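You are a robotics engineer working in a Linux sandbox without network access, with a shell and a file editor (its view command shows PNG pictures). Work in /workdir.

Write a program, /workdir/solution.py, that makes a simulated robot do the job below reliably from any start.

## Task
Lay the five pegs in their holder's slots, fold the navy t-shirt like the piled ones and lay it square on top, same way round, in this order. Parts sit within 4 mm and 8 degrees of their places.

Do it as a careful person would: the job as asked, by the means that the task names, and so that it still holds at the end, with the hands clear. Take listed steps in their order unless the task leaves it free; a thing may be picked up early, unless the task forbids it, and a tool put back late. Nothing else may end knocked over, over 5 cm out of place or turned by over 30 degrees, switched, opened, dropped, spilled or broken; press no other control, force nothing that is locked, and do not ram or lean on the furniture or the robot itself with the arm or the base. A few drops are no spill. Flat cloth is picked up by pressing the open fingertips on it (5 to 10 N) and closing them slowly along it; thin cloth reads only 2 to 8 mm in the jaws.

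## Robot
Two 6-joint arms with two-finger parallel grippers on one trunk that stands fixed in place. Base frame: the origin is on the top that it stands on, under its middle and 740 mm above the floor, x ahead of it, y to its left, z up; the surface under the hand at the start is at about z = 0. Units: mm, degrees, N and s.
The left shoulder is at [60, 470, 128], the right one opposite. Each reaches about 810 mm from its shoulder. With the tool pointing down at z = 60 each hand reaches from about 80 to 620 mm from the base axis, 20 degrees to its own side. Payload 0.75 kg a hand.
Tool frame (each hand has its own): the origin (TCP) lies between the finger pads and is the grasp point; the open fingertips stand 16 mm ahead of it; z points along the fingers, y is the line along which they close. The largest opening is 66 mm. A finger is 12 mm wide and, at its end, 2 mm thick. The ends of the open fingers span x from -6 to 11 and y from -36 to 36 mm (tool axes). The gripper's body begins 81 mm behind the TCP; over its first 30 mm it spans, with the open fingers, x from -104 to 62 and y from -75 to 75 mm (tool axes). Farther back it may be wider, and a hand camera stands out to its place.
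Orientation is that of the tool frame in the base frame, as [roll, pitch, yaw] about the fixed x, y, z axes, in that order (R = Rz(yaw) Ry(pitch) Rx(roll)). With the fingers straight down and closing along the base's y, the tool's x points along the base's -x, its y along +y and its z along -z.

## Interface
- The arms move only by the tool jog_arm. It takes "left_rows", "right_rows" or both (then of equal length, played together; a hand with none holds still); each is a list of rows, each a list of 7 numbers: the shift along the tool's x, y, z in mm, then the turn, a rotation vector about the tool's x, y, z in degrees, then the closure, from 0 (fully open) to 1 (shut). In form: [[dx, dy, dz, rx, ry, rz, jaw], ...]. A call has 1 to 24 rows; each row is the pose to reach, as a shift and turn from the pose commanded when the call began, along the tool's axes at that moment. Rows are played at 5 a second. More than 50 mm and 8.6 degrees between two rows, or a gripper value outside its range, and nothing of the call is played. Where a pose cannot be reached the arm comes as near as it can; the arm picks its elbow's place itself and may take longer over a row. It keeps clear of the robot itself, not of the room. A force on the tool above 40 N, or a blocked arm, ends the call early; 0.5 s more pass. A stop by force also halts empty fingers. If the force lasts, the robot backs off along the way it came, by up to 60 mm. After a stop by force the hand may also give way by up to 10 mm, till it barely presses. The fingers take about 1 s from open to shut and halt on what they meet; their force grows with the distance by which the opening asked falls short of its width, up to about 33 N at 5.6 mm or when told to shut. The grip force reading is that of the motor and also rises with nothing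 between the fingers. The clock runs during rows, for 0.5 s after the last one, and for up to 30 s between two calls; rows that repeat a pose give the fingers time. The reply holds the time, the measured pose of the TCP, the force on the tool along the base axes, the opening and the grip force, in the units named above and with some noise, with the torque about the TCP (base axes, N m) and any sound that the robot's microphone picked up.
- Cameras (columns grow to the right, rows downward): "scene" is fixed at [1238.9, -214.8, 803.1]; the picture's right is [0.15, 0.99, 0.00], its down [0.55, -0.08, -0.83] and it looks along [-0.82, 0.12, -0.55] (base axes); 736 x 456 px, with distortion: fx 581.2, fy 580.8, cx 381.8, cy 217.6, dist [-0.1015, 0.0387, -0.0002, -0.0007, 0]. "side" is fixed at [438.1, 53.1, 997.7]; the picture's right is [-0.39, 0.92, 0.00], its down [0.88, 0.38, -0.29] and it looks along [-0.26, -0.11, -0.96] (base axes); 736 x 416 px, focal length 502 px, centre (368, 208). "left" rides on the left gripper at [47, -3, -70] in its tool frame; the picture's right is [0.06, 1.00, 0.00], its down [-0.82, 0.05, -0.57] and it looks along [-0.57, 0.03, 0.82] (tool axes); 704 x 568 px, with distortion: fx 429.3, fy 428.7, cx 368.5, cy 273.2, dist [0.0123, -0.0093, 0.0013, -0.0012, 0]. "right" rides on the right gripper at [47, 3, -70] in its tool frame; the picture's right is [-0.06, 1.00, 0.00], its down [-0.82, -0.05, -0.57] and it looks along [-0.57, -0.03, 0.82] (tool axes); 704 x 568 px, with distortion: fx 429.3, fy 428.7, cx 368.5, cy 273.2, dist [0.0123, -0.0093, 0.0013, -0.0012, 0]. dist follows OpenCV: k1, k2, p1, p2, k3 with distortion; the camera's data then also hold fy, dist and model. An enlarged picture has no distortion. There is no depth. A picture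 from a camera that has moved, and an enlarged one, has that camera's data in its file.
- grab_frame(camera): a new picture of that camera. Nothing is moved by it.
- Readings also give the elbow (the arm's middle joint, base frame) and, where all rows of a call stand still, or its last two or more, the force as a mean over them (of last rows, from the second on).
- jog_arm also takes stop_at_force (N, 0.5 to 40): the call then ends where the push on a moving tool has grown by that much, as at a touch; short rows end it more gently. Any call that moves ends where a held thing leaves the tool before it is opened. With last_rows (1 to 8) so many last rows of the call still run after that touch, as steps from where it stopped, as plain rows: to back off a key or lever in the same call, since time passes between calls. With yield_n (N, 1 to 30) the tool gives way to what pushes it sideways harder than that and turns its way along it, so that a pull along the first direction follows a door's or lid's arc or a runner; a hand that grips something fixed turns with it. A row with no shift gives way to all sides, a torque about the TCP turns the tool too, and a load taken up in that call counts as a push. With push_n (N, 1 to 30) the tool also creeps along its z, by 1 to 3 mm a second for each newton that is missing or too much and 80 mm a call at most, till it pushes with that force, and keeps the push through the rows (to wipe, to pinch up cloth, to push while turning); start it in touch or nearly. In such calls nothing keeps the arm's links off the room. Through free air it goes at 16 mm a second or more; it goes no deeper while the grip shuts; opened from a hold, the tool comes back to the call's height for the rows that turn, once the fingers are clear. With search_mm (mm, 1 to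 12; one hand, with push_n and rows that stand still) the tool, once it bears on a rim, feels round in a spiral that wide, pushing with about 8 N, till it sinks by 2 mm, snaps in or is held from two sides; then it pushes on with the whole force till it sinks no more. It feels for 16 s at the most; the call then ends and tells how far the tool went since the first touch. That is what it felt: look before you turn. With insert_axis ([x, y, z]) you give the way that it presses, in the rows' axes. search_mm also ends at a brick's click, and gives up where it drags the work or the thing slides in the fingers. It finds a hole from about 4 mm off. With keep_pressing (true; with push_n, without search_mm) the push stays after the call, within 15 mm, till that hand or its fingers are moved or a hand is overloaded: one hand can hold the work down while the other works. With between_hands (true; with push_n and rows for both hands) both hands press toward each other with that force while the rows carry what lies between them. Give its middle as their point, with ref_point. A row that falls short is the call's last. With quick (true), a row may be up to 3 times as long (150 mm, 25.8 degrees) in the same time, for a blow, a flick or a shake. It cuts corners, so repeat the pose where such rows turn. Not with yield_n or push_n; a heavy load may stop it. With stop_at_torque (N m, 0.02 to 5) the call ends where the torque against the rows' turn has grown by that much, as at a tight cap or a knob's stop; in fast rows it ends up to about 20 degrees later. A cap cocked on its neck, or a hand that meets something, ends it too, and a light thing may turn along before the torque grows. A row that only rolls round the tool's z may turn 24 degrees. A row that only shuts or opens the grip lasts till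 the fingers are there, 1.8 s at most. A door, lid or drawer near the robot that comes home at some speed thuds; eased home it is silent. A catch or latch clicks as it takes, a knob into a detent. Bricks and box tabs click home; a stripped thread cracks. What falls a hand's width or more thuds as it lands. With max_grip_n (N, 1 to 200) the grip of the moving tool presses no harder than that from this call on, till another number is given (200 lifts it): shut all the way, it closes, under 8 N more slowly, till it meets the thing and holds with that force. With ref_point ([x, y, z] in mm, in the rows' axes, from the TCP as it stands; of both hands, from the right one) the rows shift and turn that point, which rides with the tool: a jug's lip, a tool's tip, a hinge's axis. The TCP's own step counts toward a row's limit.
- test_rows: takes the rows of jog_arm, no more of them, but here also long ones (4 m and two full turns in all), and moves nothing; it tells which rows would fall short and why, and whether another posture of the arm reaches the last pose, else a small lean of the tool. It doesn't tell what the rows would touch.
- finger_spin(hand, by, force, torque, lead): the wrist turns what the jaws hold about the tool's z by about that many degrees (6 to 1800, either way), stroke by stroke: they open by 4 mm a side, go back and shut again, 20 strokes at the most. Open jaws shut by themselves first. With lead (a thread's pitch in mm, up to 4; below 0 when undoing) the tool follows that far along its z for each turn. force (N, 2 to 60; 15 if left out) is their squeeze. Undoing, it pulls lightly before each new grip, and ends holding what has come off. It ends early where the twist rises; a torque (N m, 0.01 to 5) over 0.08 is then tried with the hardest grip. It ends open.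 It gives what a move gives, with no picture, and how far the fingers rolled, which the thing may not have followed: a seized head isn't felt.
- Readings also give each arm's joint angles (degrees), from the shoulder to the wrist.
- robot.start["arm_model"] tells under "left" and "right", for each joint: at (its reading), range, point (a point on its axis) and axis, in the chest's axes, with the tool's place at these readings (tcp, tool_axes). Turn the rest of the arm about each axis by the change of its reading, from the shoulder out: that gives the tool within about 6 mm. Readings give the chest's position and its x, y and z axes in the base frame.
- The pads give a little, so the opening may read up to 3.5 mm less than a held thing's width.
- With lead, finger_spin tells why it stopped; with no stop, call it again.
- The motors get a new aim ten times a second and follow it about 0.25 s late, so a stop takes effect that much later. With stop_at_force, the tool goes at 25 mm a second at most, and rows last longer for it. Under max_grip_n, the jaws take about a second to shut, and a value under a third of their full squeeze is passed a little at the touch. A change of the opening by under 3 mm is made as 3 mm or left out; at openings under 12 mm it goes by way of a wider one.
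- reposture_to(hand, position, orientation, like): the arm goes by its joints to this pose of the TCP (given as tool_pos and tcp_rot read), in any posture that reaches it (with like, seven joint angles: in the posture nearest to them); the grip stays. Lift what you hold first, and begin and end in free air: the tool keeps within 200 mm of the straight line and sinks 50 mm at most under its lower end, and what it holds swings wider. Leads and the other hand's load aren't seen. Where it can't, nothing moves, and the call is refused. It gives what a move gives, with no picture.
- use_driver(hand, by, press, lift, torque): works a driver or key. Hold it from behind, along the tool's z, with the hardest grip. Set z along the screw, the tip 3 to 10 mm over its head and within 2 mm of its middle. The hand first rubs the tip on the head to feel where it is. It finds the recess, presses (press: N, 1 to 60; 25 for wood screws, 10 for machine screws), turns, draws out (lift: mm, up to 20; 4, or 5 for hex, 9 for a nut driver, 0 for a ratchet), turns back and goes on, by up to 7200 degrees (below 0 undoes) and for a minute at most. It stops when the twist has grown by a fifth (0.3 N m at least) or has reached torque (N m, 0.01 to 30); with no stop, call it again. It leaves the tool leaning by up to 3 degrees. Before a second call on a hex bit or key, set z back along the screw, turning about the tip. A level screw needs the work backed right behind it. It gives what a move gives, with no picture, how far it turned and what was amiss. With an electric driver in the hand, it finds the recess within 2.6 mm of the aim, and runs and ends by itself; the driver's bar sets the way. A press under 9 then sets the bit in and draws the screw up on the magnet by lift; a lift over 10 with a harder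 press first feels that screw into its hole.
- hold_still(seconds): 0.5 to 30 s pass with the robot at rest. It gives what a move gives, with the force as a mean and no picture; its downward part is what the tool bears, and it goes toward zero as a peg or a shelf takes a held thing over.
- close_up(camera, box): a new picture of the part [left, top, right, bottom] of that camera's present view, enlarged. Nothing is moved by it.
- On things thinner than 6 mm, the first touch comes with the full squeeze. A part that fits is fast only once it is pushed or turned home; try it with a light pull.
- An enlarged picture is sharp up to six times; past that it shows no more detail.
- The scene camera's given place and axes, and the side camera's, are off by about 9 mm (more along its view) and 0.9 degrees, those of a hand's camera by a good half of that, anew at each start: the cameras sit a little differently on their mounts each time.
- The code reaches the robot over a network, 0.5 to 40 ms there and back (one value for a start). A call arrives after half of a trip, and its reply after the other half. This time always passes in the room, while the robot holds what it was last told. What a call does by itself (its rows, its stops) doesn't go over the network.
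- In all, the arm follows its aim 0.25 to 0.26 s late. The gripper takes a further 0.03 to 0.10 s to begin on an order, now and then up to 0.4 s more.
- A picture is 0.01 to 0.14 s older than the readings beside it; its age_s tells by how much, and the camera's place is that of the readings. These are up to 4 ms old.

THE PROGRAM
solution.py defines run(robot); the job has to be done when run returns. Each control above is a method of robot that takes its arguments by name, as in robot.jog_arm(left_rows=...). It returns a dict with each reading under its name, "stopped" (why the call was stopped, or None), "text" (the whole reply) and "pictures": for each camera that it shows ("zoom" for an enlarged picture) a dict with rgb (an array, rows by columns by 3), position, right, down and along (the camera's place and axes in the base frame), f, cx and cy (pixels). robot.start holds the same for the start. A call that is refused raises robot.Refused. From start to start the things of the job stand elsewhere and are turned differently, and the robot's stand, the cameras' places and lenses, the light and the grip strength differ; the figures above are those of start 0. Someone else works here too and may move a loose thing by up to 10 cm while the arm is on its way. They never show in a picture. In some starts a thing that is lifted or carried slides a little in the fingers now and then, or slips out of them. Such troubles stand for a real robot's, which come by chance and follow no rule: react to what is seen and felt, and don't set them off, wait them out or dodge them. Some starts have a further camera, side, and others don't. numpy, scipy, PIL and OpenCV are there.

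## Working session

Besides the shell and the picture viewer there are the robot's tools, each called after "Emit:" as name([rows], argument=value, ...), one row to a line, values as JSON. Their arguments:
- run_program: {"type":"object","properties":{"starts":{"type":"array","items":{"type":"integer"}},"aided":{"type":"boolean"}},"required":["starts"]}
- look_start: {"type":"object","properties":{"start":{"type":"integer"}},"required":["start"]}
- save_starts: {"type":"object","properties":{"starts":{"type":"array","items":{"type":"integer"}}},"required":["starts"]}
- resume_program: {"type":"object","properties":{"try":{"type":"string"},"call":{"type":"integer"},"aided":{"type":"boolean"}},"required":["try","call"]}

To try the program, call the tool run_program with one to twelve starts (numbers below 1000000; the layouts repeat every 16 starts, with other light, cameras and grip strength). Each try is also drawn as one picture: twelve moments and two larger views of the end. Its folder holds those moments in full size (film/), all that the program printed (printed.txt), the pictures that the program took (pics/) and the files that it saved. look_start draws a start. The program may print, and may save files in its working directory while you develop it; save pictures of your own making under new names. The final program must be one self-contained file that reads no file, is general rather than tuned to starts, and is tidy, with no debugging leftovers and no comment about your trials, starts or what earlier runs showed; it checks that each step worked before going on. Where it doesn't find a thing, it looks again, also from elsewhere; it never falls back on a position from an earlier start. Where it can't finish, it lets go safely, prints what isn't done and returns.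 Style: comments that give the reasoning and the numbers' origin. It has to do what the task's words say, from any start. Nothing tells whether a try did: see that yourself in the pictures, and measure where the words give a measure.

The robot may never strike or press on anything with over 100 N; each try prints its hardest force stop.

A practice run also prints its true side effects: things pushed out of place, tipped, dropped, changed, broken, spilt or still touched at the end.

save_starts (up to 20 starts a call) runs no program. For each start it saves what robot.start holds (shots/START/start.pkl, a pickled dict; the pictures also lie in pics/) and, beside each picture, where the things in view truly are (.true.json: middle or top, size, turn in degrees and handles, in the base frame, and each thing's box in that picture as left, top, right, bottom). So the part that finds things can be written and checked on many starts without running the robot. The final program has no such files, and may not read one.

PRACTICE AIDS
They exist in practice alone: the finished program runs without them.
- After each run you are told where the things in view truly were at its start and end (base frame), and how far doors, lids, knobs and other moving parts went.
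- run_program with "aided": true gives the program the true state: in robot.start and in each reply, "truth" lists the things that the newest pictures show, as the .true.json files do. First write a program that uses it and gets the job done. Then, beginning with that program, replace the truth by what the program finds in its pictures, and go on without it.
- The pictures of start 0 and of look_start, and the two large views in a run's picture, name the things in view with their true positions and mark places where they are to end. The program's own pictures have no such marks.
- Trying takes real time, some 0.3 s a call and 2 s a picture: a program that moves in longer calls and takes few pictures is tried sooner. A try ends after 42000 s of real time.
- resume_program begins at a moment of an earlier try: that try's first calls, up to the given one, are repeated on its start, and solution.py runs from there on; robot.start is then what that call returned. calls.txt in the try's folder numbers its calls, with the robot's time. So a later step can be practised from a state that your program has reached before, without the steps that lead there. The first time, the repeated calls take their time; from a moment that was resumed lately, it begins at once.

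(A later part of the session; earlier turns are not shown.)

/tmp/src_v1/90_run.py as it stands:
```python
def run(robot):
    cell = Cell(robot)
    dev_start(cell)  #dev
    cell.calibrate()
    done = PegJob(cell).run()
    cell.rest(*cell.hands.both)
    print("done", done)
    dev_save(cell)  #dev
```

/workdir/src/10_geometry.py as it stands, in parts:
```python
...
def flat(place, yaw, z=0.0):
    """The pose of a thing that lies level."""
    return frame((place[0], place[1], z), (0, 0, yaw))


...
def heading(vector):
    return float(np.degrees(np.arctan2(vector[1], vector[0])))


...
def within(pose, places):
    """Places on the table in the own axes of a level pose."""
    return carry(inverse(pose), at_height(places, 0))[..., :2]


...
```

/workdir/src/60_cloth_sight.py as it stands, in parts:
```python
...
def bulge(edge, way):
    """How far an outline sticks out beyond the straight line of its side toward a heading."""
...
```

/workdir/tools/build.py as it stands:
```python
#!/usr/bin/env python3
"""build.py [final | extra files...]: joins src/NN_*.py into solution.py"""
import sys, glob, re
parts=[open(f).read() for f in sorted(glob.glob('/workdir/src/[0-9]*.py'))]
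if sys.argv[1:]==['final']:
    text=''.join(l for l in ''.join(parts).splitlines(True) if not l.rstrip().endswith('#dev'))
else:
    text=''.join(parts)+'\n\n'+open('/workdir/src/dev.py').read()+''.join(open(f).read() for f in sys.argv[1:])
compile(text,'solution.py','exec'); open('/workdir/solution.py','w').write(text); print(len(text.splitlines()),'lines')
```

```bash
cd /workdir && cat src/60_cloth_sight.py src/70_slide.py src/90_run.py src/dev.py; cat tools/t_bulge.py
```

```text
# ------------------------------------------------------------- finding cloth

def mirrored(half):
    """The polygon that is symmetric about its x axis and has this half."""
    return np.array(half + [(x, -y) for x, y in reversed(half)], float)


# Both as measured in the hand camera. The flat shirt's origin is midway between the corners
# of its neck, with the hem toward -x; the pile's is its middle, with the collar toward -x.
SHIRT_OUTLINE = mirrored([(-12, 20), (0, 56), (-53, 143), (-115, 260), (-201, 212), (-200, 176),
                          (-473, 175)])
PILE_OUTLINE = mirrored([(112, 94), (0, 102), (-88, 103), (-113, 92)])


def off_outline(places, corners):
    """How far each place lies from the nearest side of a polygon."""
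    sides = np.roll(corners, -1, axis=0) - corners
    offsets = places[:, None] - corners
    along = np.clip((offsets * sides).sum(-1) / (sides ** 2).sum(-1), 0, 1)
    return np.linalg.norm(offsets - along[..., None] * sides, axis=-1).min(1)


def fit_outline(edge, corners, guesses):
    """The level pose that lays a polygon on the edge points, and how far off each of them is."""
    def misses(place):
        return off_outline(within(flat(place, place[2]), edge), corners)
    fits = [least_squares(misses, [*guess[:2, 3], yaw_of(guess)], loss="soft_l1", f_scale=3,
                          x_scale=(1, 1, 0.4), max_nfev=40) for guess in guesses]
    best = min(fits, key=lambda fit: fit.cost)
    return flat(best.x, best.x[2]), best.fun


def bulge(edge, way):
    """How far an outline sticks out beyond the straight line of its side toward a heading."""
    out, along = within(flat((0, 0), way), edge).T
    side = (out > out.max() - 40) & (np.abs(along - along.mean()) < 75)  # without its corners
    if side.sum() < 10:
        return np.inf
    return (out - np.polyval(np.polyfit(along[side], out[side], 1), along)).max()


def utmost(places, way):
    """The middle of the tip that lies farthest along a heading."""
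    along = places @ toward(way)
    nearby = np.linalg.norm(places - places[along.argmax()], axis=1) < 25
    return places[nearby & (along > along.max() - 4)].mean(0)


def neckline(view, collar):
    """By what share the darker half of a shirt's front neckline is darker than its sides.

    The front is cut out some 55 mm deep and 108 wide; the back has no such line.
    """
    shade = blurred(np.log(view.smooth[..., 2]), 0.6 * view.pixels_per_mm(collar[:3, 3]))
    across, darkest = np.linspace(-0.85, 0.85, 34), 0.0
    for depth, x, y in itertools.product(range(48, 67, 3), range(-10, 11, 2), range(-10, 11, 2)):
        arc = np.column_stack([x - depth * (1 - across ** 2) ** 0.75, y + 54 * across])
        normals = np.gradient(arc, axis=0)[:, ::-1] * (1, -1)
        normals /= np.linalg.norm(normals, axis=1, keepdims=True)
        lines = at_height(arc + np.multiply.outer((-4, 0, 4), normals), 0)
        inside, line, outside = view.sample(shade, carry(collar, lines))
        valley = np.minimum(inside, outside) - line
        darkest = max(darkest, np.median(valley.reshape(2, -1), axis=1).max())
    return darkest


def solid(mask, radius=2):
    """The mask without specks and thin streaks."""
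    return cv2.morphologyEx(mask.astype(np.uint8), cv2.MORPH_OPEN, disc(radius)) > 0


def largest_part(mask):
    count, labels, stats, _ = cv2.connectedComponentsWithStats(solid(mask).astype(np.uint8))
    return labels == (1 + stats[1:, cv2.CC_STAT_AREA].argmax() if count > 1 else -1)


class Chart:
    """The level z of a plane (the table's unless given), each cell from its best view.

    The best view is the one that looks at the cell most squarely and from nearest.
    """

    CELL = 2.0
    PLACES = np.stack(np.meshgrid(np.arange(30, 680, CELL), np.arange(-640, 820, CELL),
                                  indexing="ij"), -1)

    def __init__(self, views, z=4.0, plane=np.eye(4)):
        points = carry(plane, at_height(self.PLACES, z))
        best, layers = np.zeros(points.shape[:2]), np.zeros(points.shape[:2] + (4,))
        for view in views:
            rays = points - view.pose[:3, 3]
            merit = ((rays @ plane[:3, 2]) ** 2 / np.linalg.norm(rays, axis=-1) ** 3
                     * (view.sample(view.clear, points) > 0.99))
            shown = np.dstack([view.navy, view.grey, view.wood, np.log(view.smooth[..., 2])])
            layers[merit > best] = view.sample(shown, points)[merit > best]
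            best = np.maximum(best, merit)
        self.known = best > 0
        self.navy, self.grey, self.wood = np.moveaxis(layers[..., :3] > 0.5, -1, 0)
        self.shade = layers[..., 3]
        # Deep folds are too dark for any colour, and would cut the shirt in parts.
        self.shirt = largest_part(self.navy | ~self.known & ~solid(~self.navy, 5))
        log_chart(self, views, points)  #dev

    @classmethod
    def values(cls, layer, places):
        """A layer's values at some places."""
        cells = (np.asarray(places, float) - cls.PLACES[0, 0]) / cls.CELL
        return map_coordinates(np.asarray(layer, float), np.moveaxis(cells, -1, 0), order=1,
                               mode="nearest")

    @classmethod
    def depth(cls, mask):
        """How far each cell lies inside a mask; below zero outside it."""
        inside, outside = (cv2.distanceTransform(part.astype(np.uint8), cv2.DIST_L2, 5)
                           for part in (mask, ~mask))
        return cls.CELL * np.clip(inside - outside, -1e3, 1e3)

    def edge(self, mask, ground):
        """Places along the mask's outer edge where ground is seen beside it."""
        contours, _ = cv2.findContours(mask.astype(np.uint8), cv2.RETR_EXTERNAL,
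                                       cv2.CHAIN_APPROX_NONE)
        columns, rows = np.concatenate([np.zeros((0, 1, 2), int), *contours])[::2, 0].T
        seen = grown(ground & ~grown(mask, 1), 4)[rows, columns]
        return self.PLACES[rows[seen], columns[seen]]

    def table(self):
        """The mask of the table top, from its front and right edges; the others are far off."""
        wood = solid(self.wood, 5)
        if wood.sum() < 1000:
            raise Setback("the table is not to be seen")
        x, y = np.moveaxis(self.PLACES, -1, 0)
        # Wooden furniture beside the table, and what stands on it, spoil some of the lines.
        front = np.median((x * wood).max(0)[wood.any(0)])
        right = np.percentile((y * wood).min(1)[wood.any(1)], 65)
        # Beyond the right arm's foot, what looks like this table may be the next one.
        return (x < front) & (y > max(right, SHOULDERS["right"][1] - 55))

    def cloth(self):
        """The places that the shirt covers."""
        if self.shirt.sum() < 100:
            raise Setback("the shirt is not to be seen")
        return self.PLACES[self.shirt]

    def grip_near(self, corner, yaw, opening):
        """The place and yaw nearest to a corner that have both fingertips on the cloth."""
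        depth = self.depth(self.shirt | ~self.known)
        places = self.cloth()
        best = (np.inf, corner, yaw)
        for turn in range(-20, 21, 10):
            fingertips = placed(flat((0, 0), yaw + turn),
                                list(itertools.product((-5, 5), (-opening / 2, opening / 2))))
            firm = self.values(depth, places[:, None] + fingertips).min(1) > 5
            costs = np.where(firm, np.linalg.norm(places - corner, axis=1) + abs(turn) / 10, np.inf)
            if costs.min() < best[0]:
                best = (costs.min(), places[costs.argmin()], yaw + turn)
        return best[1:]


# ------------------------------------------------------------------- sliding

def number(place):
    """A place or a way on the table as x + iy; a product then turns it."""
    return place[..., 0] + 1j * place[..., 1]


def pair(value):
    return np.stack([np.real(value), np.imag(value)], -1)


class Slider:
    """A firm thing that one hand slides elsewhere for a while, and then back to its place.

    The open fingertips push low on one of its sides. It then moves square to that side,
    and follows them along an arc. Its pose is planned as the complex numbers middle and along.
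    """

    NAME = HALF = PUSH_HEIGHT = LEANS = OPENING = None
    GAP = 32.0  # the fingers come down this far from the side
    # A stroke is one of these ways in the thing's own axes, bends (per mm) and lengths.
    WAYS, BENDS, LENGTHS = np.ix_([1, 1j, -1, -1j], np.radians(np.linspace(-0.3, 0.3, 11)),
                                  np.arange(0, 420, 14.0))
    # The feet of the pole and of the arms, as middle and radius.
    FEET = (((0, 0), 45), (SHOULDERS["left"][:2], 110), (SHOULDERS["right"][:2], 110))

    def __init__(self, cell, arm, table):
        self.cell, self.hands, self.arm, self.table = cell, cell.hands, arm, table
        self.pose = self.home = None
        feet = np.min([np.linalg.norm(Chart.PLACES - middle, axis=-1) - radius
                       for middle, radius in self.FEET], axis=0)
        self.room = np.minimum(feet, Chart.depth(table)) - 10  # what each cell has to spare

    def locate(self):
        raise NotImplementedError

    def corners(self, middle, along):
        """Far left, near left, near right and far right, on the last axis."""
        own = number(self.HALF * [(1, 1), (-1, 1), (-1, -1), (1, -1)])
        return np.expand_dims(middle, -1) + np.multiply.outer(along, own)

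    @staticmethod
    def numbers(pose):
        return number(pose[:, 3]), number(pose[:, 0])

    def slide(self, shortfall, cloth=None):
        """Push until shortfall(corners), a distance from what is wanted, is under 12 mm.

        cloth is a mask to keep off; it is given on the way out, and not on the way back.
        Returns the shortfall that is left.
        """
        for strokes_left in range(6, -1, -1):
            self.locate()
            left = shortfall(self.corners(*self.numbers(self.pose)))
            log("  slide", self.NAME, self.pose[:2, 3], round(yaw_of(self.pose), 1), round(left), truth_of(self))  #dev
            stroke = strokes_left and left > 12 and self.best_stroke(shortfall, cloth)
            if not stroke:
                return left
            if self.home is None:
                self.home = self.pose
            self.push(*stroke)

    def slide_home(self):
        """True if it is well within the 50 mm and 30 degrees that the task allows."""
        if self.home is None:
            return True
        home = self.corners(*self.numbers(self.home))
        self.slide(lambda corners: np.abs(corners - home).mean(-1) - 4)
        off = inverse(self.home) @ self.pose
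        return norm(off[:2, 3]) < 38 and abs(yaw_of(off)) < 22

    def strokes(self, middle, along):
        """Where all strokes take it from some poses, with the fingertips' place and way."""
        turns = self.BENDS * self.LENGTHS
        start = np.multiply.outer(along, self.WAYS)
        middle = (np.expand_dims(middle, (-1, -2, -3))
                  + start * self.LENGTHS * np.sinc(turns / 2 / np.pi) * np.exp(0.5j * turns))
        way = start * np.exp(1j * turns)
        # The table's friction resists a turn at the mean radius, 0.55 of that of the corners.
        offset = self.BENDS * (0.55 * norm(self.HALF)) ** 2
        tip = middle - way * (np.abs(pair(self.WAYS)) @ self.HALF + 1j * offset)
        return middle, way / self.WAYS, tip, way

    def hand_fits(self, tip, way):
        """The hand reaches there, and its camera keeps off the arm's foot and the pole."""
        shoulder, camera = number(self.arm.shoulder), tip - 65 * way
        return ((abs(camera - shoulder) < 570) & (np.minimum(abs(tip), abs(camera)) > 75)
                & (np.minimum(abs(tip - shoulder), abs(camera - shoulder)) > 195))

    def best_stroke(self, shortfall, cloth):
        """The first of the two strokes that do most good, as (way, bend, length) indices."""
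        off_cloth = np.full(self.room.shape, 1e3) if cloth is None else -Chart.depth(cloth) - 35

        def spare(middle, along):
            corners = self.corners(middle, along)
            outline = np.linspace(corners, np.roll(corners, 1, -1), 4, endpoint=False)
            return Chart.values(np.minimum(self.room, off_cloth), pair(outline)).min((0, -1))

        def costs(middle, along, tip, way):
            start = tip - self.GAP * way
            free = (spare(middle, along) >= least) & self.hand_fits(tip, way)
            free &= (self.hand_fits(start, way) & (Chart.values(off_cloth, pair(start)) > 0))[..., :1]
            free = np.logical_and.accumulate(free, -1)
            if cloth is not None:  # on the way out, only what can be undone from the other side
                free &= self.hand_fits(2 * middle - start, -way)
            effort = 8 + self.LENGTHS * (0.05 + 8 * np.abs(self.BENDS))
            return np.where(self.LENGTHS == 0, 0, np.where(free, effort, np.inf))

        # Where the thing stands or has stood in a margin, it may go on doing so.
        least = min(0, *(spare(*self.numbers(pose)) - 2
                         for pose in (self.pose, self.home if cloth is None else self.pose)))
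        first = self.strokes(*self.numbers(self.pose))
        total = costs(*first)
        moved = np.isfinite(total) & (self.LENGTHS > 0)
        second = self.strokes(first[0][moved], first[1][moved])
        rest = costs(*second) + np.maximum(shortfall(self.corners(*second[:2])), 0)
        total[moved] += rest.min((1, 2, 3), initial=np.inf)
        total[..., 0] = shortfall(self.corners(*self.numbers(self.pose)))
        best = np.unravel_index(total.argmin(), total.shape)
        return best if best[2] else None

    def pushing(self, tip, way, roll):
        """The step for the fingertips at a place, leaning the way they push if they can."""
        tip, yaw = at_height(pair(tip), self.PUSH_HEIGHT), heading(pair(way)) + roll
        lean = next((lean for lean in self.LEANS
                     if self.arm.reaches(tool_pose(tip, yaw, lean * pair(way)))), 0)
        return step(tip, yaw, lean * pair(way), self.OPENING)

    def push(self, side, bend, length):
        middle, along, tips, ways = (values[side, bend, :length + 1]
                                     for values in self.strokes(*self.numbers(self.pose)))
        log("  stroke", side, pair(middle[-1]), round(heading(pair(along[-1]))))  #dev
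        # The wrist cannot roll a full half turn, so toward its shoulder the hand pushes backward.
        arm = self.arm
        roll = 180 * (np.abs(np.angle(ways / (tips - number(arm.shoulder)), deg=True)).max() > 150)
        start = self.pushing(tips[0] - self.GAP * ways[0], ways[0], roll)
        self.hands.go(arm, self.cell.rise_step(arm, 150), dict(start, tip=start["tip"] + (0, 0, 140)),
                      step(start["tip"] + (0, 0, 45)), stride=46)
        self.hands.go(arm, start, stop_at_force=20)
        back = 0
        if norm(arm.tip - start["tip"]) < 15:  # or else it has come down on something
            self.hands.settle(arm, 2, tries=2, axes=np.eye(3)[2:])  # too low, they dig in
            self.hands.go(arm, *(self.pushing(tip, way, roll) for tip, way in zip(tips, ways)),
                          stop_at_force=25)
            self.pose, back = flat(pair(middle[-1]), heading(pair(along[-1]))), 25 * ways[-1]
        clear = at_height(arm.aim["tip"][:2] - pair(back), arm.aim["tip"][2] + 10)
        self.hands.go(arm, step(clear), step(at_height(clear, 150)))


class Holder(Slider):
    NAME, HALF, PUSH_HEIGHT, LEANS, OPENING = "holder", HOLDER_SIZE / 2, 8.5, (12, 25), 54.0

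    def __init__(self, cell, table, pose):
        super().__init__(cell, cell.right, table)
        self.pose = pose

    def locate(self):
        for distance in (200, 300, 380):
            pose_step = vantage(self.arm, self.pose[:2, 3], distance)
            view = self.cell.view_from(self.arm, pose_step or self.cell.rest_step(self.arm))
            found = find_holder(view, self.pose)
            if found:
                turn = wrap(yaw_of(found[0]) - yaw_of(self.pose), 180)
                self.pose = flat(found[0][:2, 3], yaw_of(self.pose) + turn)
                return
        raise Setback("the holder is not to be seen")


class Pile(Slider):
    """Pushed by its lowest shirt; the fingers lean so that they keep off those above."""

    NAME, HALF, PUSH_HEIGHT, LEANS, OPENING = "pile", np.array([122, 107.0]), 11, (30, 22, 12), 66.0
    TOP = 41.0
    SIDE_LOOKS = ((350, 500), (350, 700), (350, 280))

    def __init__(self, cell, table):
        super().__init__(cell, cell.left, table)
        self.cover = None  # the outline that it has with the navy shirt on it

    def look(self, places, covered):
        """From over these places: the mask of the pile's top, and the places on its edge."""
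        views = []
        for place in places:
            # Seen along its length it fits between the fingers.
            turn = 0 if self.pose is None else wrap(yaw_of(self.pose) - self.arm.bearing(place), 90)
            pose_step = vantage(self.arm, place, 330, turn) or self.cell.rest_step(self.arm)
            views.append(self.cell.view_from(self.arm, pose_step))
        # Its rounded edges show 9 mm below its top; the navy shirt adds 30 mm.
        chart = Chart(views, self.TOP - 9 + 30 * covered)
        top = largest_part((chart.grey | chart.navy & covered) & self.table)
        return top, chart.edge(top, chart.wood | chart.navy & (not covered)), chart

    def locate(self):
        """Look from where it was, or from elsewhere, until it is in the middle of a view."""
        covered = self.cover is not None
        for place in ([] if self.pose is None else [self.pose[:2, 3]]) + list(self.SIDE_LOOKS):
            for _ in range(3):
                top, edge, _ = self.look([place], covered)
                if top.sum() * Chart.CELL ** 2 < 6000:  # an eighth of it
                    break
                middle = Chart.PLACES[top].mean(0)
                if len(edge) > 80 and norm(middle - place) < 70:
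                    pose, misses = fit_outline(edge, self.cover if covered else PILE_OUTLINE,
                                               [flat(middle, yaw) for yaw in (-30, 0, 30)])
                    log("  pile", pose[:2, 3], round(yaw_of(pose), 1), np.percentile(misses, [50, 80, 95]))  #dev
                    if np.median(misses) < 12:
                        self.pose = pose
                        return
                place = middle
        raise Setback("the pile is not to be seen")

    def learn_cover(self):
        """Learn its outline with the navy shirt on it. Returns that shirt's edge, in own axes."""
        _, edge, chart = self.look(placed(self.pose, [(-50, 0), (50, 0)]), True)
        navy_edge = chart.edge(chart.shirt, chart.known)
        if min(len(edge), len(navy_edge)) < 80:
            raise Setback("the shirt is not to be seen on the pile")
        self.cover = cv2.convexHull(within(self.pose, edge).astype(np.float32))[:, 0]
        return within(self.pose, navy_edge)

# ------------------------------------------------------------------- the job

def run(robot):
    cell = Cell(robot)
    dev_start(cell)  #dev
    peg_step, shirt_step = "laying the pegs in their slots", "folding and stacking the shirt"
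    undone = [peg_step, shirt_step]
    try:
        cell.calibrate()
        pegs = PegJob(cell)
        if pegs.run():
            undone.remove(peg_step)
            dev_save(cell, holder=pegs.holder)  #dev
            shirt = ShirtJob(cell, pegs.holder)
            if shirt.run():
                undone.remove(shirt_step)
            undone += [f"sliding the {name} back" for name in shirt.tidy()]
            pegs.holder = shirt.holder.pose
            if not pegs.run():  # they have to have stayed in their slots
                undone.append(peg_step)
    except (Setback, robot.Refused) as trouble:
        print("Stopped:", trouble)
        cell.let_go()
    cell.rest(*cell.hands.both)
    print("Not done: " + "; ".join(undone) if undone else "All done.")
# ---- development only
import time, pickle, builtins
np.set_printoptions(precision=1, suppress=True, linewidth=220)
LOG=open('log.txt','w',buffering=1); T0=time.time(); DEV={}
def log(*a): LOG.write(' '.join(map(str,a))+'\n')
def print(*a): builtins.print(*a); log('PRINT',*a)
def log_move(arm,reply,n):
    extra=[l for l in reply['text'].split('\n') if not l.startswith(('clock','left_','right_','chest','left joints','right joints')) and 'stops so far' not in l]
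    log(f"    t={reply['clock']} w={time.time()-T0:.0f} #{DEV.get('calls')} n={n} {arm.name[0]} tip={arm.tip} miss={arm.miss()} F={arm.force} w={arm.width}",*(['!!',reply['stopped'],extra] if reply['stopped'] or extra else []))
class Spy:
    def __init__(s,robot): s._r=robot
    def __getattr__(s,k):
        v=getattr(s._r,k)
        if k in('start','Refused'): return v
        def call(**kw):
            r=v(**kw); DEV['calls']=DEV.get('calls',0)+1
            if r.get('truth'):
                for t in r['truth']:
                    if t['name']!='line peg': DEV[t['name']]=t
                DEV['truth']=r['truth']
            if k in('grab_frame','close_up'): log('    pic',DEV['calls'],kw['camera'])
            return r
        return call
def dev_start(cell):
    DEV["cell"]=cell
    cell.robot=cell.hands.robot=cell.eyes.robot=Spy(cell.robot); DEV['truth0']=DEV['truth']=cell.robot.start.get('truth') or []
    for t in DEV['truth']: DEV[t['name']]=t
def truth_near(pose):
    T=[t for t in DEV['truth'] if t['name']=='line peg']
    if T:
        t=min(T,key=lambda t:norm(pose[:2,3]-t['centre'][:2])); return 'err',pose[:2,3]-t['centre'][:2],round(wrap(yaw_of(pose)-t['yaw']),1)
def log_calibration(cell):
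    for c in cell.eyes.cameras.values(): log('CAL',c.name,c.errors,c.wood.round(2).tolist(),c in cell.eyes.fingertips)
    for k,(kind,p) in enumerate(cell.eyes.landmarks):
        T=[t for t in DEV['truth0'] if t['name']==('line peg' if kind=='peg' else 'peg holder')]
        t=min(T,key=lambda t:norm(p[:2]-t['centre'][:2])) if T else None
        log('CAL',kind,p,[sum(s[1]==k and s[0].camera is c for s in cell.eyes.sightings) for c in cell.eyes.cameras.values()],'err',t and p[:2]-t['centre'][:2])
def dev_save(cell,name='state',**more):
    pickle.dump(dict(arms={a.name:dict(errors=a.errors,trim=a.trim,friction=a.friction,command=a.command,aim=a.aim,mount=a.mount) for a in cell.hands.both},
        cams={n:dict(errors=c.errors,wood_samples=c.wood_samples,fingers=c.fingers) for n,c in cell.eyes.cameras.items()},more=more,calls=DEV.get('calls')),open(name+'.pkl','wb'))
    log('friction',(10*cell.right.friction),10*cell.right.trim); log('SAVED',name,'after call',DEV.get('calls'))

def truth_slots():
    H=DEV.get('peg holder')
    if not H: return ''
    h=flat(H['centre'],H['yaw'])
    return 'TRUE '+' '.join('%d,%d,z%d,t%d'%(*carry(inverse(h),t['centre']),t['tilt']) for t in DEV['truth'] if t['name']=='line peg' and np.all(np.abs(carry(inverse(h),t['centre'])[:2])<(55,95)))
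def dev_load(cell,path):
    st=pickle.load(open(path,'rb'))
    for a in cell.hands.both:
        d=st['arms'][a.name]; a.errors[:]=d['errors']; a.trim=d['trim']; a.friction=d.get('friction',a.friction); a.command=d['command']; a.aim=d['aim']; a.mount=d['mount']
    for n,c in cell.eyes.cameras.items():
        d=st['cams'][n]; c.errors[:]=d['errors']; c.wood_samples=d['wood_samples']; c.fingers=d['fingers']
    DEV['calls']=st['calls']
    return st['more']
def chart_picture(chart,views,z,box=None):
    pts=at_height(Chart.PLACES,z) if np.ndim(z)==0 else z; best=np.zeros(pts.shape[:2]); im=np.zeros(pts.shape,'f4')
    for v in views:
        r=pts-v.pose[:3,3]; m=r[...,2]**2/np.linalg.norm(r,axis=-1)**3*(v.sample(v.clear,pts)>.99); im[m>best]=v.sample(v.rgb[...,::-1],pts)[m>best]; best=np.maximum(best,m)
    im=(255*(im.clip(0,255)/255)**.6).astype('u1'); o=im.copy(); o[35::50]=255; o[:,20::50]=255; im=cv2.addWeighted(im,.8,o,.2,0)
    for p in chart.edge(chart.shirt,chart.known): im[int((p[0]-30)/2),int((p[1]+640)/2)]=(0,255,0)
    return im
def log_chart(chart,views,z):
    DEV['charts']=DEV.get('charts',0)+1
    cv2.imwrite(f"chart_{DEV.get('calls',0):03d}_{DEV['charts']:02d}.jpg",chart_picture(chart,views,z),[1,92])
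def truth_of(slider):
    T=sorted([t for t in DEV['truth'] if t['name']==('piled t-shirt' if slider.NAME=='pile' else 'peg holder')],key=lambda t:-t['centre'][2])
    return 'TRUE '+' '.join('(%d,%d,%d)'%(*t['centre'][:2],t['yaw']-90*(slider.NAME=='pile')) for t in T) if T else ''
def truth_shirt():
    t=DEV.get('navy t-shirt')
    return f"TRUE {np.array(t['own_corners']).astype(int).tolist()} {[int(v) for v in t['neck']]} {t['lies_open']} top {t['top_z']}" if t and 'own_corners' in t else ''
def truth_box():
    t=DEV.get('navy t-shirt'); P=sorted([t for t in DEV['truth'] if t['name']=='piled t-shirt'],key=lambda t:-t['centre'][2])
    if not(t and P): return ''
    f=flat(P[0]['centre'],P[0]['yaw']-90); return 'BOX '+str({k:within(f,np.array(t[k])).round().tolist() for k in('corners','own_corners','centre','neck')})
def dev_snap(*names):
    for n in names:
        try: DEV['cell'].robot.grab_frame(camera=n)
        except DEV['cell'].robot.Refused: pass
class Fake:
    def __init__(s,robot):
        s._r=robot; st=dict(robot.start)
        if len(st.get('pictures') or {})<3: st['pictures']=pickle.load(open('/workdir/shots/0/start.pkl','rb'))['pictures']
        s.start=st
    def __getattr__(s,k): return getattr(s._r,k)
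def job_save(job,name):
    sl=lambda s:s and {k:v for k,v in s.__dict__.items() if k in('pose','home','room','cover')}
    dev_save(job.cell,name,job={k:v for k,v in job.__dict__.items() if k not in('cell','hands','cloth','left','right','pile','holder','chart','lead')},lead=(job.lead[0].name,job.lead[1]),pile=sl(job.pile),slider=sl(job.holder),chart={k:v for k,v in job.chart.__dict__.items()})
def job_load(robot,state):
    cell=Cell(Fake(robot)); dev_start(cell); m=dev_load(cell,f'/workdir/runs/{state}.pkl')
    if 'job' not in m: return ShirtJob(cell,m.get('holder'))
    job=ShirtJob.__new__(ShirtJob); job.__dict__.update(m['job'],cell=cell,hands=cell.hands,cloth=ClothHands(cell),left=cell.left,right=cell.right)
    n,w=m.get('lead',('right',-90)); job.lead=(getattr(cell,n),w)
    job.chart=Chart.__new__(Chart); job.chart.__dict__.update(m['chart']); T=(Chart.PLACES[...,0]<job.front)&(Chart.PLACES[...,1]>-525)
    job.pile=Pile(cell,T); job.pile.__dict__.update(m['pile']); job.holder=Holder(cell,T,None); job.holder.__dict__.update(m['slider'])
    return job
def dev_stage(job,name):
    DEV['bad']=DEV.get('bad',0)+(name=='bad'); log('==== DONE',name,'t',job.hands.clock,'w',round(time.time()-T0))
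    job_save(job,name+(str(DEV['bad']) if DEV['bad'] else ''))
    return DEV['bad']>=DEV.get('max_bad',4)
def dev_adopt(job,calls,paths,opening=0):
    DEV['calls']=calls
    for arm,path in paths.items():
        arm.aim={**arm.aim,**path[-1],'opening':np.array(float(opening))}; arm.command=arm.commands_for([arm.aim])[0]
        if opening>60: job.hands.anchor(arm)
def dev_zoom(place,r=160,cam='scene'):
    cell=DEV['cell']; v=cell.eyes.look(cam); p=v.project(np.array(place,float)); k=r*v.pixels_per_mm(np.array(place,float)); h,w=v.rgb.shape[:2]
    box=[int(np.clip(p[0]-k,0,w-20)),int(np.clip(p[1]-.75*k,0,h-20)),int(np.clip(p[0]+k,20,w)),int(np.clip(p[1]+.75*k,20,h))]
    try: cell.robot.close_up(camera=cam,box=box)
    except cell.robot.Refused as e: log('zoom refused',e)
exec(open('/workdir/tools/lib.py').read())
from pic import pics
ims=[]
for r in sys.argv[1:]:
    L=open(f'/workdir/runs/{r}/log.txt').read().split('\n'); P=pics(r)
    i=[k for k,l in enumerate(L) if l.startswith('STACK')][-1]; cs=[int(x.split()[1]) for x in L[:i] if x.startswith('    pic')][-2:]
    st=sorted(glob.glob(f'/workdir/runs/{r}/stack*.pkl'))[-1]; R=Run(r,os.path.basename(st)[:-4]); pose=pickle.load(open(st,'rb'))['more']['pile']['pose']
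    V=[R.view(P[c]) for c in cs]; ch=Chart(V,62); e=within(pose,ch.edge(ch.shirt,ch.known)); print(r,[float(round(bulge(e,w),1)) for w in (0,90,-90)],e.min(0),e.max(0))
    g=np.stack(np.meshgrid(np.arange(-160,160,.5),np.arange(-160,160,.5),indexing='ij'),-1)
    im=V[0].sample(V[0].rgb[...,::-1],carry(pose,at_height(g,62))).clip(0,255); im=(255*(im/255)**.6).astype('u1').copy()
    for p in e: cv2.circle(im,(int(2*p[1]+320),int(2*p[0]+320)),1,(0,255,0),-1)
    cv2.polylines(im,[(PILE_OUTLINE[:,::-1]*2+320).astype(np.int32)],True,(255,255,255),1); ims.append(im)
cv2.imwrite('/workdir/v/m.png',mont(ims,min(4,len(ims)),640 if len(ims)<4 else 480,sys.argv[1:]))
```

```bash
cd /workdir && python3 - <<'E'
import re
p='src/60_cloth_sight.py'; s=open(p).read()
old=s[s.index('def bulge'):s.index('def utmost')]
new='''def bulge(edge, way):
    """How far an outline sticks out beyond the straight line of its side toward a heading."""
    out, along = within(flat((0, 0), way), edge).T
    corners = (along < along.min() + 20) | (along > along.max() - 20)
    side = (out > out.max() - 40) & ~corners
    if side.sum() < 10:
        return np.inf
    return (out - np.polyval(np.polyfit(along[side], out[side], 1), along))[side].max()


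'''
open(p,'w').write(s.replace(old,new))
E
python3 tools/build.py && python3 tools/lint.py && python3 tools/t_bulge.py 057_start14 062_start12 062_start13
```

```text
2401 lines
057_start14 [3.2, 2.8, 10.5] [-142.2 -111.9] [116.2 100.2]
062_start12 [6.7, 5.0, 10.7] [-130.1 -113.6] [120. 110.]
062_start13 [3.5, 4.7, 5.5] [-131.7 -105.3] [118.3 110.7]
```

```bash
cd /workdir && cat src/30_sight.py
```

```text
# ------------------------------------------------------------------ pictures

def picture_pose(picture):
    pose = frame(picture["position"])
    axes = np.column_stack([picture["right"], picture["down"], picture["along"]])
    pose[:3, :3] = Rotation.from_matrix(axes).as_matrix()
    return pose


def blurred(image, sigma):
    return cv2.GaussianBlur(np.asarray(image, np.float32), (0, 0), sigma)


def disc(radius):
    return cv2.getStructuringElement(cv2.MORPH_ELLIPSE, (2 * radius + 1,) * 2)


def grown(mask, radius):
    return cv2.dilate(mask.astype(np.uint8), disc(radius)) > 0


class Camera:
    """A camera with what has been learnt about it: its errors and its colour of wood."""

    def __init__(self, name, arm=None):
        self.name, self.arm = name, arm
        # A hand camera's errors are its arm's; the fixed one is off by 9 mm and 0.9 degrees.
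        self.errors = arm.errors if arm else np.zeros(6)
        self.error_sizes = Arm.ERROR_SIZES if arm else np.array([8, 8, 14, 0.8, 0.8, 0.8])
        self.wood_samples = []
        self.fingers = None  # the pixels that the open fingers hide

    def learn_wood(self, view):
        """The table is the only large thing with clearly less blue than red."""
        wood = (view.blueness < -0.45) & (view.smooth[..., 1] > 60)
        if wood.mean() > 0.1:
            self.wood_samples.append([np.median(view.redness[wood]),
                                      np.median(view.blueness[wood])])

    @property
    def wood(self):
        return np.median(self.wood_samples or [[0.28, -0.75]], axis=0)


class View:
    """One picture: its geometry, and its pixels sorted by colour.

    Exposure and colour cast differ between cameras, so colours are told apart by the
    logarithms of channel ratios, counted from those of the wood in the same camera.
    """

    def __init__(self, camera, picture):
        self.camera = camera
        self.rgb = picture["rgb"]
        self.matrix = np.array([[picture["f"], 0, picture["cx"]],
                                [0, picture.get("fy", picture["f"]), picture["cy"]], [0, 0, 1]])
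        self.distortion = np.array(picture.get("dist", np.zeros(5)), float)
        self.given = picture_pose(picture)
        if camera.arm:
            self.joints = camera.arm.joints_for(self.given @ inverse(camera.arm.mount))
            self.torques = weight_torques(self.joints)
        self.place()

    def pose_with(self, errors):
        arm = self.camera.arm
        if not arm:
            return nudged(self.given, errors)
        return nudged(arm.true_pose(self.joints, self.torques, errors) @ arm.mount, errors[15:])

    def place(self):
        """Apply the camera's errors as now known."""
        self.pose = self.pose_with(self.camera.errors)

    @property
    def tool(self):
        """The pose of the tool that carried the camera."""
        return self.camera.arm.true_pose(self.joints, self.torques, self.camera.errors)

    def project(self, points, pose=None):
        """Pixels of points; what lies behind or far beside the camera lands far outside."""
        pose = self.pose if pose is None else pose
        local = (np.asarray(points, float) - pose[:3, 3]) @ pose[:3, :3]
        depth = np.maximum(local[..., 2], 1e-3)
        x, y = np.clip(local[..., 0] / depth, -1.5, 1.5), np.clip(local[..., 1] / depth, -1.5, 1.5)
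        k1, k2, p1, p2 = self.distortion[:4]
        square = x * x + y * y
        gain = 1 + k1 * square + k2 * square ** 2
        bent = np.stack([x * gain + 2 * p1 * x * y + p2 * (square + 2 * x * x),
                         y * gain + p1 * (square + 2 * y * y) + 2 * p2 * x * y], -1)
        return bent * np.diag(self.matrix)[:2] + self.matrix[:2, 2]

    def locate(self, pixels, z):
        """Where the pixels' rays meet the level z."""
        pixels = np.asarray(pixels, float).reshape(-1, 1, 2)
        rays = at_height(cv2.undistortPoints(pixels, self.matrix, self.distortion)[:, 0], 1)
        rays = rays @ self.pose[:3, :3].T
        eye = self.pose[:3, 3]
        return eye + rays * ((z - eye[2]) / np.minimum(rays[:, 2], -1e-3))[:, None]

    def pixels_per_mm(self, point):
        return self.matrix[0, 0] / max(20.0, (point - self.pose[:3, 3]) @ self.pose[:3, 2])

    def sample(self, image, points):
        """The image's values at a grid of points; zero outside the picture."""
        pixels = self.project(points).astype(np.float32)
        return cv2.remap(np.asarray(image, np.float32), pixels[..., 0], pixels[..., 1],
                         cv2.INTER_LINEAR)

    @cached_property
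    def smooth(self):
        return blurred(self.rgb, 0.7) + 4  # the 4 keeps grain in the dark from making colour

    @cached_property
    def redness(self):
        return np.log(self.smooth[..., 0] / self.smooth[..., 1])

    @cached_property
    def blueness(self):
        return np.log(self.smooth[..., 2] / self.smooth[..., 0])

    @cached_property
    def brightness(self):
        """About 1 for wood, 0.3 for the navy cloth and 0.2 for the black arms."""
        red = self.smooth[..., 0]
        return red / np.percentile(red[::4, ::4], 90)

    @cached_property
    def lit(self):
        return self.brightness > 0.26

    @cached_property
    def orange(self):
        """From 0 for wood to 1 for a peg, which is about 0.45 redder."""
        return np.clip((self.redness - self.camera.wood[0] - 0.1) / 0.25, 0, 1) * self.lit

    @cached_property
    def pale_orange(self):
        """The same for a peg off the wood, whose faces pale where they mirror the holder."""
        return np.clip((self.redness - self.camera.wood[0] - 0.04) / 0.15, 0, 1) * self.lit

    @cached_property
    def grey(self):
        """The holder and the top of the pile, which are about 0.55 bluer than wood."""
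        return (self.blueness > self.camera.wood[1] + 0.3) & self.lit & ~self.navy

    @cached_property
    def navy(self):
        """The shirt is 0.9 bluer than wood, and 0.7 in its shadows; the arms reach 0.6."""
        bluer = blurred(self.blueness, 0.8) - self.camera.wood[1]
        return (bluer > 0.8) | ((bluer > 0.65) & (self.brightness < 0.5))

    @cached_property
    def wood(self):
        """The table; the floor beneath it is 0.2 bluer, and the bench beside it redder."""
        bluer = blurred(self.blueness, 0.8) - self.camera.wood[1]
        return (bluer < 0.14) & self.lit & (self.orange < 0.3)

    @cached_property
    def clear(self):
        """Where neither the fingers nor an arm hide the table."""
        fingers = False if self.camera.fingers is None else self.camera.fingers
        return (self.lit | self.navy) & np.logical_not(fingers)


# ------------------------------------------------- finding pegs and the holder

# Both as measured in the hand camera. The holder's x runs along its slots.
HOLDER_SIZE = np.array([92.0, 176.0])
RIM = 15.0
SLOT_SIZE = np.array([80.0, 26.0])
SLOT_OFFSETS = 34.0 * np.arange(-2, 3)
SLOT_FLOOR = 6.0
# A peg lies on its side, nose along +x. Its silhouette is made of the jaws and the two
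# prongs, each convex and 13 mm high; its core holds the grey spring, gaps and pale faces.
PEG_LENGTH, PEG_HEIGHT = 76.2, 16.0
PEG_BOTTOM, PEG_TOP = 1.6, 14.4
PEG_PARTS = ([(-3.5, 7.45), (20, 8.5), (38.1, 5), (38.1, -5), (20, -8.5), (-3.5, -7.45)],
             [(-38.1, 11.4), (-3.5, 7.45), (-3.5, 2.85), (-38.1, 7.8)],
             [(-38.1, -11.4), (-3.5, -7.45), (-3.5, -2.85), (-38.1, -7.8)])
PEG_CORE = ([(-35, 8.3), (-3.5, 5), (-3.5, -5), (-35, -8.3)],
            [(-3.5, 5), (20, 5.8), (35, 2.6), (35, -2.6), (20, -5.8), (-3.5, -5)])
# Where things may be: x and y from, x and y to.
WORK_AREA = np.array([[20.0, -640.0], [640.0, 820.0]])


def in_work_area(place):
    return bool(np.all((WORK_AREA[0] < place[:2]) & (place[:2] < WORK_AREA[1])))


class PegPatch:
    """The part of a picture round a peg, at 1 px per mm, to match a peg's silhouette with."""

    FINE = 4  # silhouettes are drawn this much finer and then averaged down

    def __init__(self, view, centre, reach=75, lowest=PEG_BOTTOM, pale=False):
        """What is below lowest on the peg may be hidden, and counts neither way."""
        self.view, self.lowest = view, lowest
        self.scale = 1 / view.pixels_per_mm(centre)
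        self.size = 2 * reach
        self.shift = reach - self.scale * view.project(centre)
        warp = np.column_stack([np.eye(2) * self.scale, self.shift])
        self.orange, self.known = (
            cv2.warpAffine(blurred(image, max(0.3, 0.4 / self.scale)), warp, (self.size,) * 2)
            for image in (view.pale_orange if pale else view.orange, view.lit))

    def draw(self, pose, parts=PEG_PARTS, lowest=None):
        canvas = np.zeros((self.size * self.FINE,) * 2, np.uint8)
        for part in parts:
            solid = np.vstack([at_height(part, lowest or self.lowest), at_height(part, PEG_TOP)])
            pixels = self.view.project(carry(pose, solid)) * self.scale + self.shift
            fine = np.round(16 * ((pixels + 0.5) * self.FINE - 0.5)).astype(np.int32)
            cv2.fillConvexPoly(canvas, cv2.convexHull(fine), 255, shift=4)
        return cv2.resize(canvas, (self.size,) * 2, interpolation=cv2.INTER_AREA) / np.float32(255)

    def search(self, centre):
        """The level pose that covers most orange and least else, in steps of 15 degrees."""
        evidence = blurred(2 * self.orange - self.known, 1.5)
        best, margin = (-np.inf, None), self.size // 2 - 50
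        for yaw in range(0, 360, 15):
            pose = flat(centre, yaw, centre[2] - PEG_HEIGHT / 2)
            template = self.draw(pose)[margin:-margin, margin:-margin]
            _, score, _, corner = cv2.minMaxLoc(cv2.matchTemplate(evidence, template, cv2.TM_CCORR))
            if score > best[0]:
                pixel = self.view.project(centre) + (np.array(corner) - margin) / self.scale
                best = (score, flat(self.view.locate(pixel, centre[2])[0], yaw, pose[2, 3]))
        return best[1]

    def weight(self, pose, sigma):
        """Which pixels count: not those of other pegs, and in the end only the outline."""
        whole, drawn = self.draw(pose, lowest=PEG_BOTTOM), self.draw(pose)
        weight = grown(drawn > 0.5, int(2 * sigma + 1)) * (1 - whole + drawn)
        return weight * (1 - self.draw(pose, PEG_CORE, PEG_BOTTOM) * (sigma < 2.5))

    def judge(self, pose):
        """The share of the silhouette that is orange, and of a band round it that is not."""
        drawn, whole = self.draw(pose), self.draw(pose, lowest=PEG_BOTTOM) > 0.5
        band = (grown(whole, 5) & ~grown(whole, 2)) * self.known
        return (float((drawn * self.orange).sum() / max(drawn.sum(), 1)),
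                1 - float((band * self.orange).sum() / max(band.sum(), 1)))


def fit_peg(patches, pose, sizes):
    """Gauss-Newton on the silhouettes; sizes tell how far each number may be off."""
    sizes = np.array(sizes, float)
    free, change = np.flatnonzero(sizes), np.zeros(6)
    for sigma in (3, 3, 2, 1.3, 1, 0.8, 0.8):
        weights = [patch.weight(nudged(pose, change), sigma) for patch in patches]

        def misfit(trial):
            return np.concatenate([
                blurred(weight * (patch.draw(nudged(pose, trial)) * patch.known - patch.orange),
                        sigma).ravel() for patch, weight in zip(patches, weights)])
        slopes = np.column_stack([misfit(change + delta) - misfit(change - delta)
                                  for delta in 0.5 * np.eye(6)[free]])
        prior = 3 / sizes[free] ** 2
        change[free] -= np.linalg.solve(slopes.T @ slopes + np.diag(prior),
                                        slopes.T @ misfit(change) + prior * change[free])
    return nudged(pose, change)


def find_pegs(view, least=0.6):
    """Pegs lying on the table, as (pose, share of it that is seen)."""
    solid = grown(view.orange > 0.6, 1).astype(np.uint8)
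    count, labels, stats, middles = cv2.connectedComponentsWithStats(solid)
    pegs = []
    for label in range(1, count):
        centre = view.locate(middles[label], PEG_HEIGHT / 2)[0]
        # A peg covers 900 to 1900 mm2, by the view; two may touch.
        area = stats[label, cv2.CC_STAT_AREA] / view.pixels_per_mm(centre) ** 2
        if not (in_work_area(centre) and 300 < area < 5000):
            continue
        patch = PegPatch(view, centre, reach=100 if area > 2000 else 75)
        for _ in range(2):
            pose = fit_peg([patch], patch.search(centre), (15, 15, 0, 0, 0, 15))
            seen, clear = patch.judge(pose)
            if seen < least or clear < 0.7:
                break
            if all(norm(pose[:2, 3] - other[:2, 3]) > 12 for other, _ in pegs):
                pegs.append((pose, seen))
            if area < 2000:
                break
            rest = ~grown(patch.draw(pose) > 0.5, 1)
            patch.orange, patch.known = patch.orange * rest, patch.known * rest
    return pegs


def rim_edges():
    """Points along the edges of the holder's top, and the way from the rim across each."""
    points, normals = [], []
    outlines = [(0, HOLDER_SIZE, 1)] + [(offset, SLOT_SIZE, -1) for offset in SLOT_OFFSETS]
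    for (offset, size, outward), axis, side in itertools.product(outlines, (0, 1), (-1, 1)):
        across, along = side * np.eye(3)[axis], np.eye(3)[1 - axis]
        half = size[1 - axis] / 2 - 4
        for place in np.linspace(-half, half, int(half / 2.5) + 1):
            points.append(across * size[axis] / 2 + along * place + (0, offset, RIM))
            normals.append(across * outward)
    return np.array(points), np.array(normals)


def fit_holder(view, pose, sizes, ranges=(4, 3, 2, 1.5, 1)):
    """Fit the rims' edges, searched for within ranges (mm) of where they should be.

    Returns the pose and the edge points that bear it out, or None.
    """
    points, normals = rim_edges()
    sizes, change = np.array(sizes, float) + 1e-4, np.zeros(6)
    # The rims are the bluest thing about; an edge against a peg is no rim's.
    blue = np.log(view.smooth[..., 2])
    blocked = grown(view.pale_orange > 0.7, 2).astype(np.float32)
    for reach in ranges:
        now = nudged(pose, change)
        reach = max(reach, 2 / view.pixels_per_mm(now[:3, 3]))
        offsets = np.linspace(-reach, reach, 25)
        lines = carry(now, points[:, None] + offsets[:, None] * normals[:, None])
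        pixels = view.project(lines)
        drop = -np.gradient(map_coordinates(blue, pixels.T[::-1], order=1).T, axis=1)
        drop = cv2.blur(drop, (3, 1))
        edge, every = drop.argmax(1), np.arange(len(points))
        found = pixels[every, edge]
        usable = ((edge > 0) & (edge < 24) & (np.maximum(drop, 0).sum(1) > 0.08)
                  & (map_coordinates(blocked, found.T[::-1], order=1, cval=1) < 0.5)
                  & (view.sample(view.grey, lines[:, :1])[:, 0] > 0.5))
        if usable.sum() < 25:
            return None
        along = view.project(carry(now, points + np.cross(normals, (0, 0, 1)))) - pixels[:, 12]
        across = along[usable, ::-1] * (1, -1) / np.linalg.norm(along[usable], axis=1)[:, None]
        noise = max(0.4, 0.2 * view.pixels_per_mm(now[:3, 3]))

        def misfit(trial):
            shown = view.project(carry(nudged(pose, trial), points[usable]))
            return ((shown - found[usable]) * across).sum(1) / noise
        change = sizes * least_squares(lambda scaled: np.r_[misfit(scaled * sizes), 3 * scaled],
                                       change / sizes, loss="soft_l1", f_scale=1.5).x
    good = np.abs(misfit(change)) < 2
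    if good.mean() < 0.6 or (np.abs(normals[usable][good]).sum(0)[:2] < 4).any():
        return None
    return nudged(pose, change), points[usable][good]


def search_holder(view, area=WORK_AREA):
    """The holder's rough pose: bright rims in a grey oblong, in the picture seen from above."""
    cell = 2.0
    grid = np.stack(np.meshgrid(*(np.arange(low, high, cell) for low, high in area.T)), -1)
    grid = at_height(grid, RIM)
    known = view.sample(view.lit & (view.orange < 0.5), grid)
    blue = view.sample(np.log(view.smooth[..., 2]), grid)
    ridges = np.clip(blue - blurred(blue * known, 2.5) / (blurred(known, 2.5) + 1e-3), -0.15, 0.15)
    grey = view.sample(view.grey, grid)
    layers = np.dstack([ridges * grey / 0.15, 2 * grey - known]).astype(np.float32)
    half = 56
    local = cell * np.stack(np.meshgrid(*[np.arange(-half, half + 1)] * 2), -1)
    best = (0, None)
    for yaw in range(0, 180, 4):
        x, y = np.abs(local @ toward(yaw)), np.abs(local @ toward(yaw + 90))
        beyond = np.maximum(x - HOLDER_SIZE[0] / 2, y - HOLDER_SIZE[1] / 2)
        slot = (x < SLOT_SIZE[0] / 2) & (np.abs(wrap(y, 34)) < SLOT_SIZE[1] / 2)
        rims = (beyond < 0) & ~slot
        template = np.dstack([4 * (rims - blurred(rims, 2.5)) * (beyond < 0),
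                              1.0 * (beyond < 0) - 2 * ((beyond > 0) & (beyond < 14))])
        scores = cv2.matchTemplate(layers, template.astype(np.float32), cv2.TM_CCORR)
        _, score, _, (column, row) = cv2.minMaxLoc(scores)
        if score > best[0]:
            best = (score, flat(grid[row + half, column + half], yaw))
    return best[1]


def find_holder(view, near=None, sizes=(8, 8, 3, 0.7, 0.7, 5)):
    """The holder's pose and its edge points that were seen, or None."""
    area = WORK_AREA if near is None else near[:2, 3] + np.array([[-240], [240]])
    rough = search_holder(view, area)
    return None if rough is None else fit_holder(view, rough, sizes)
```

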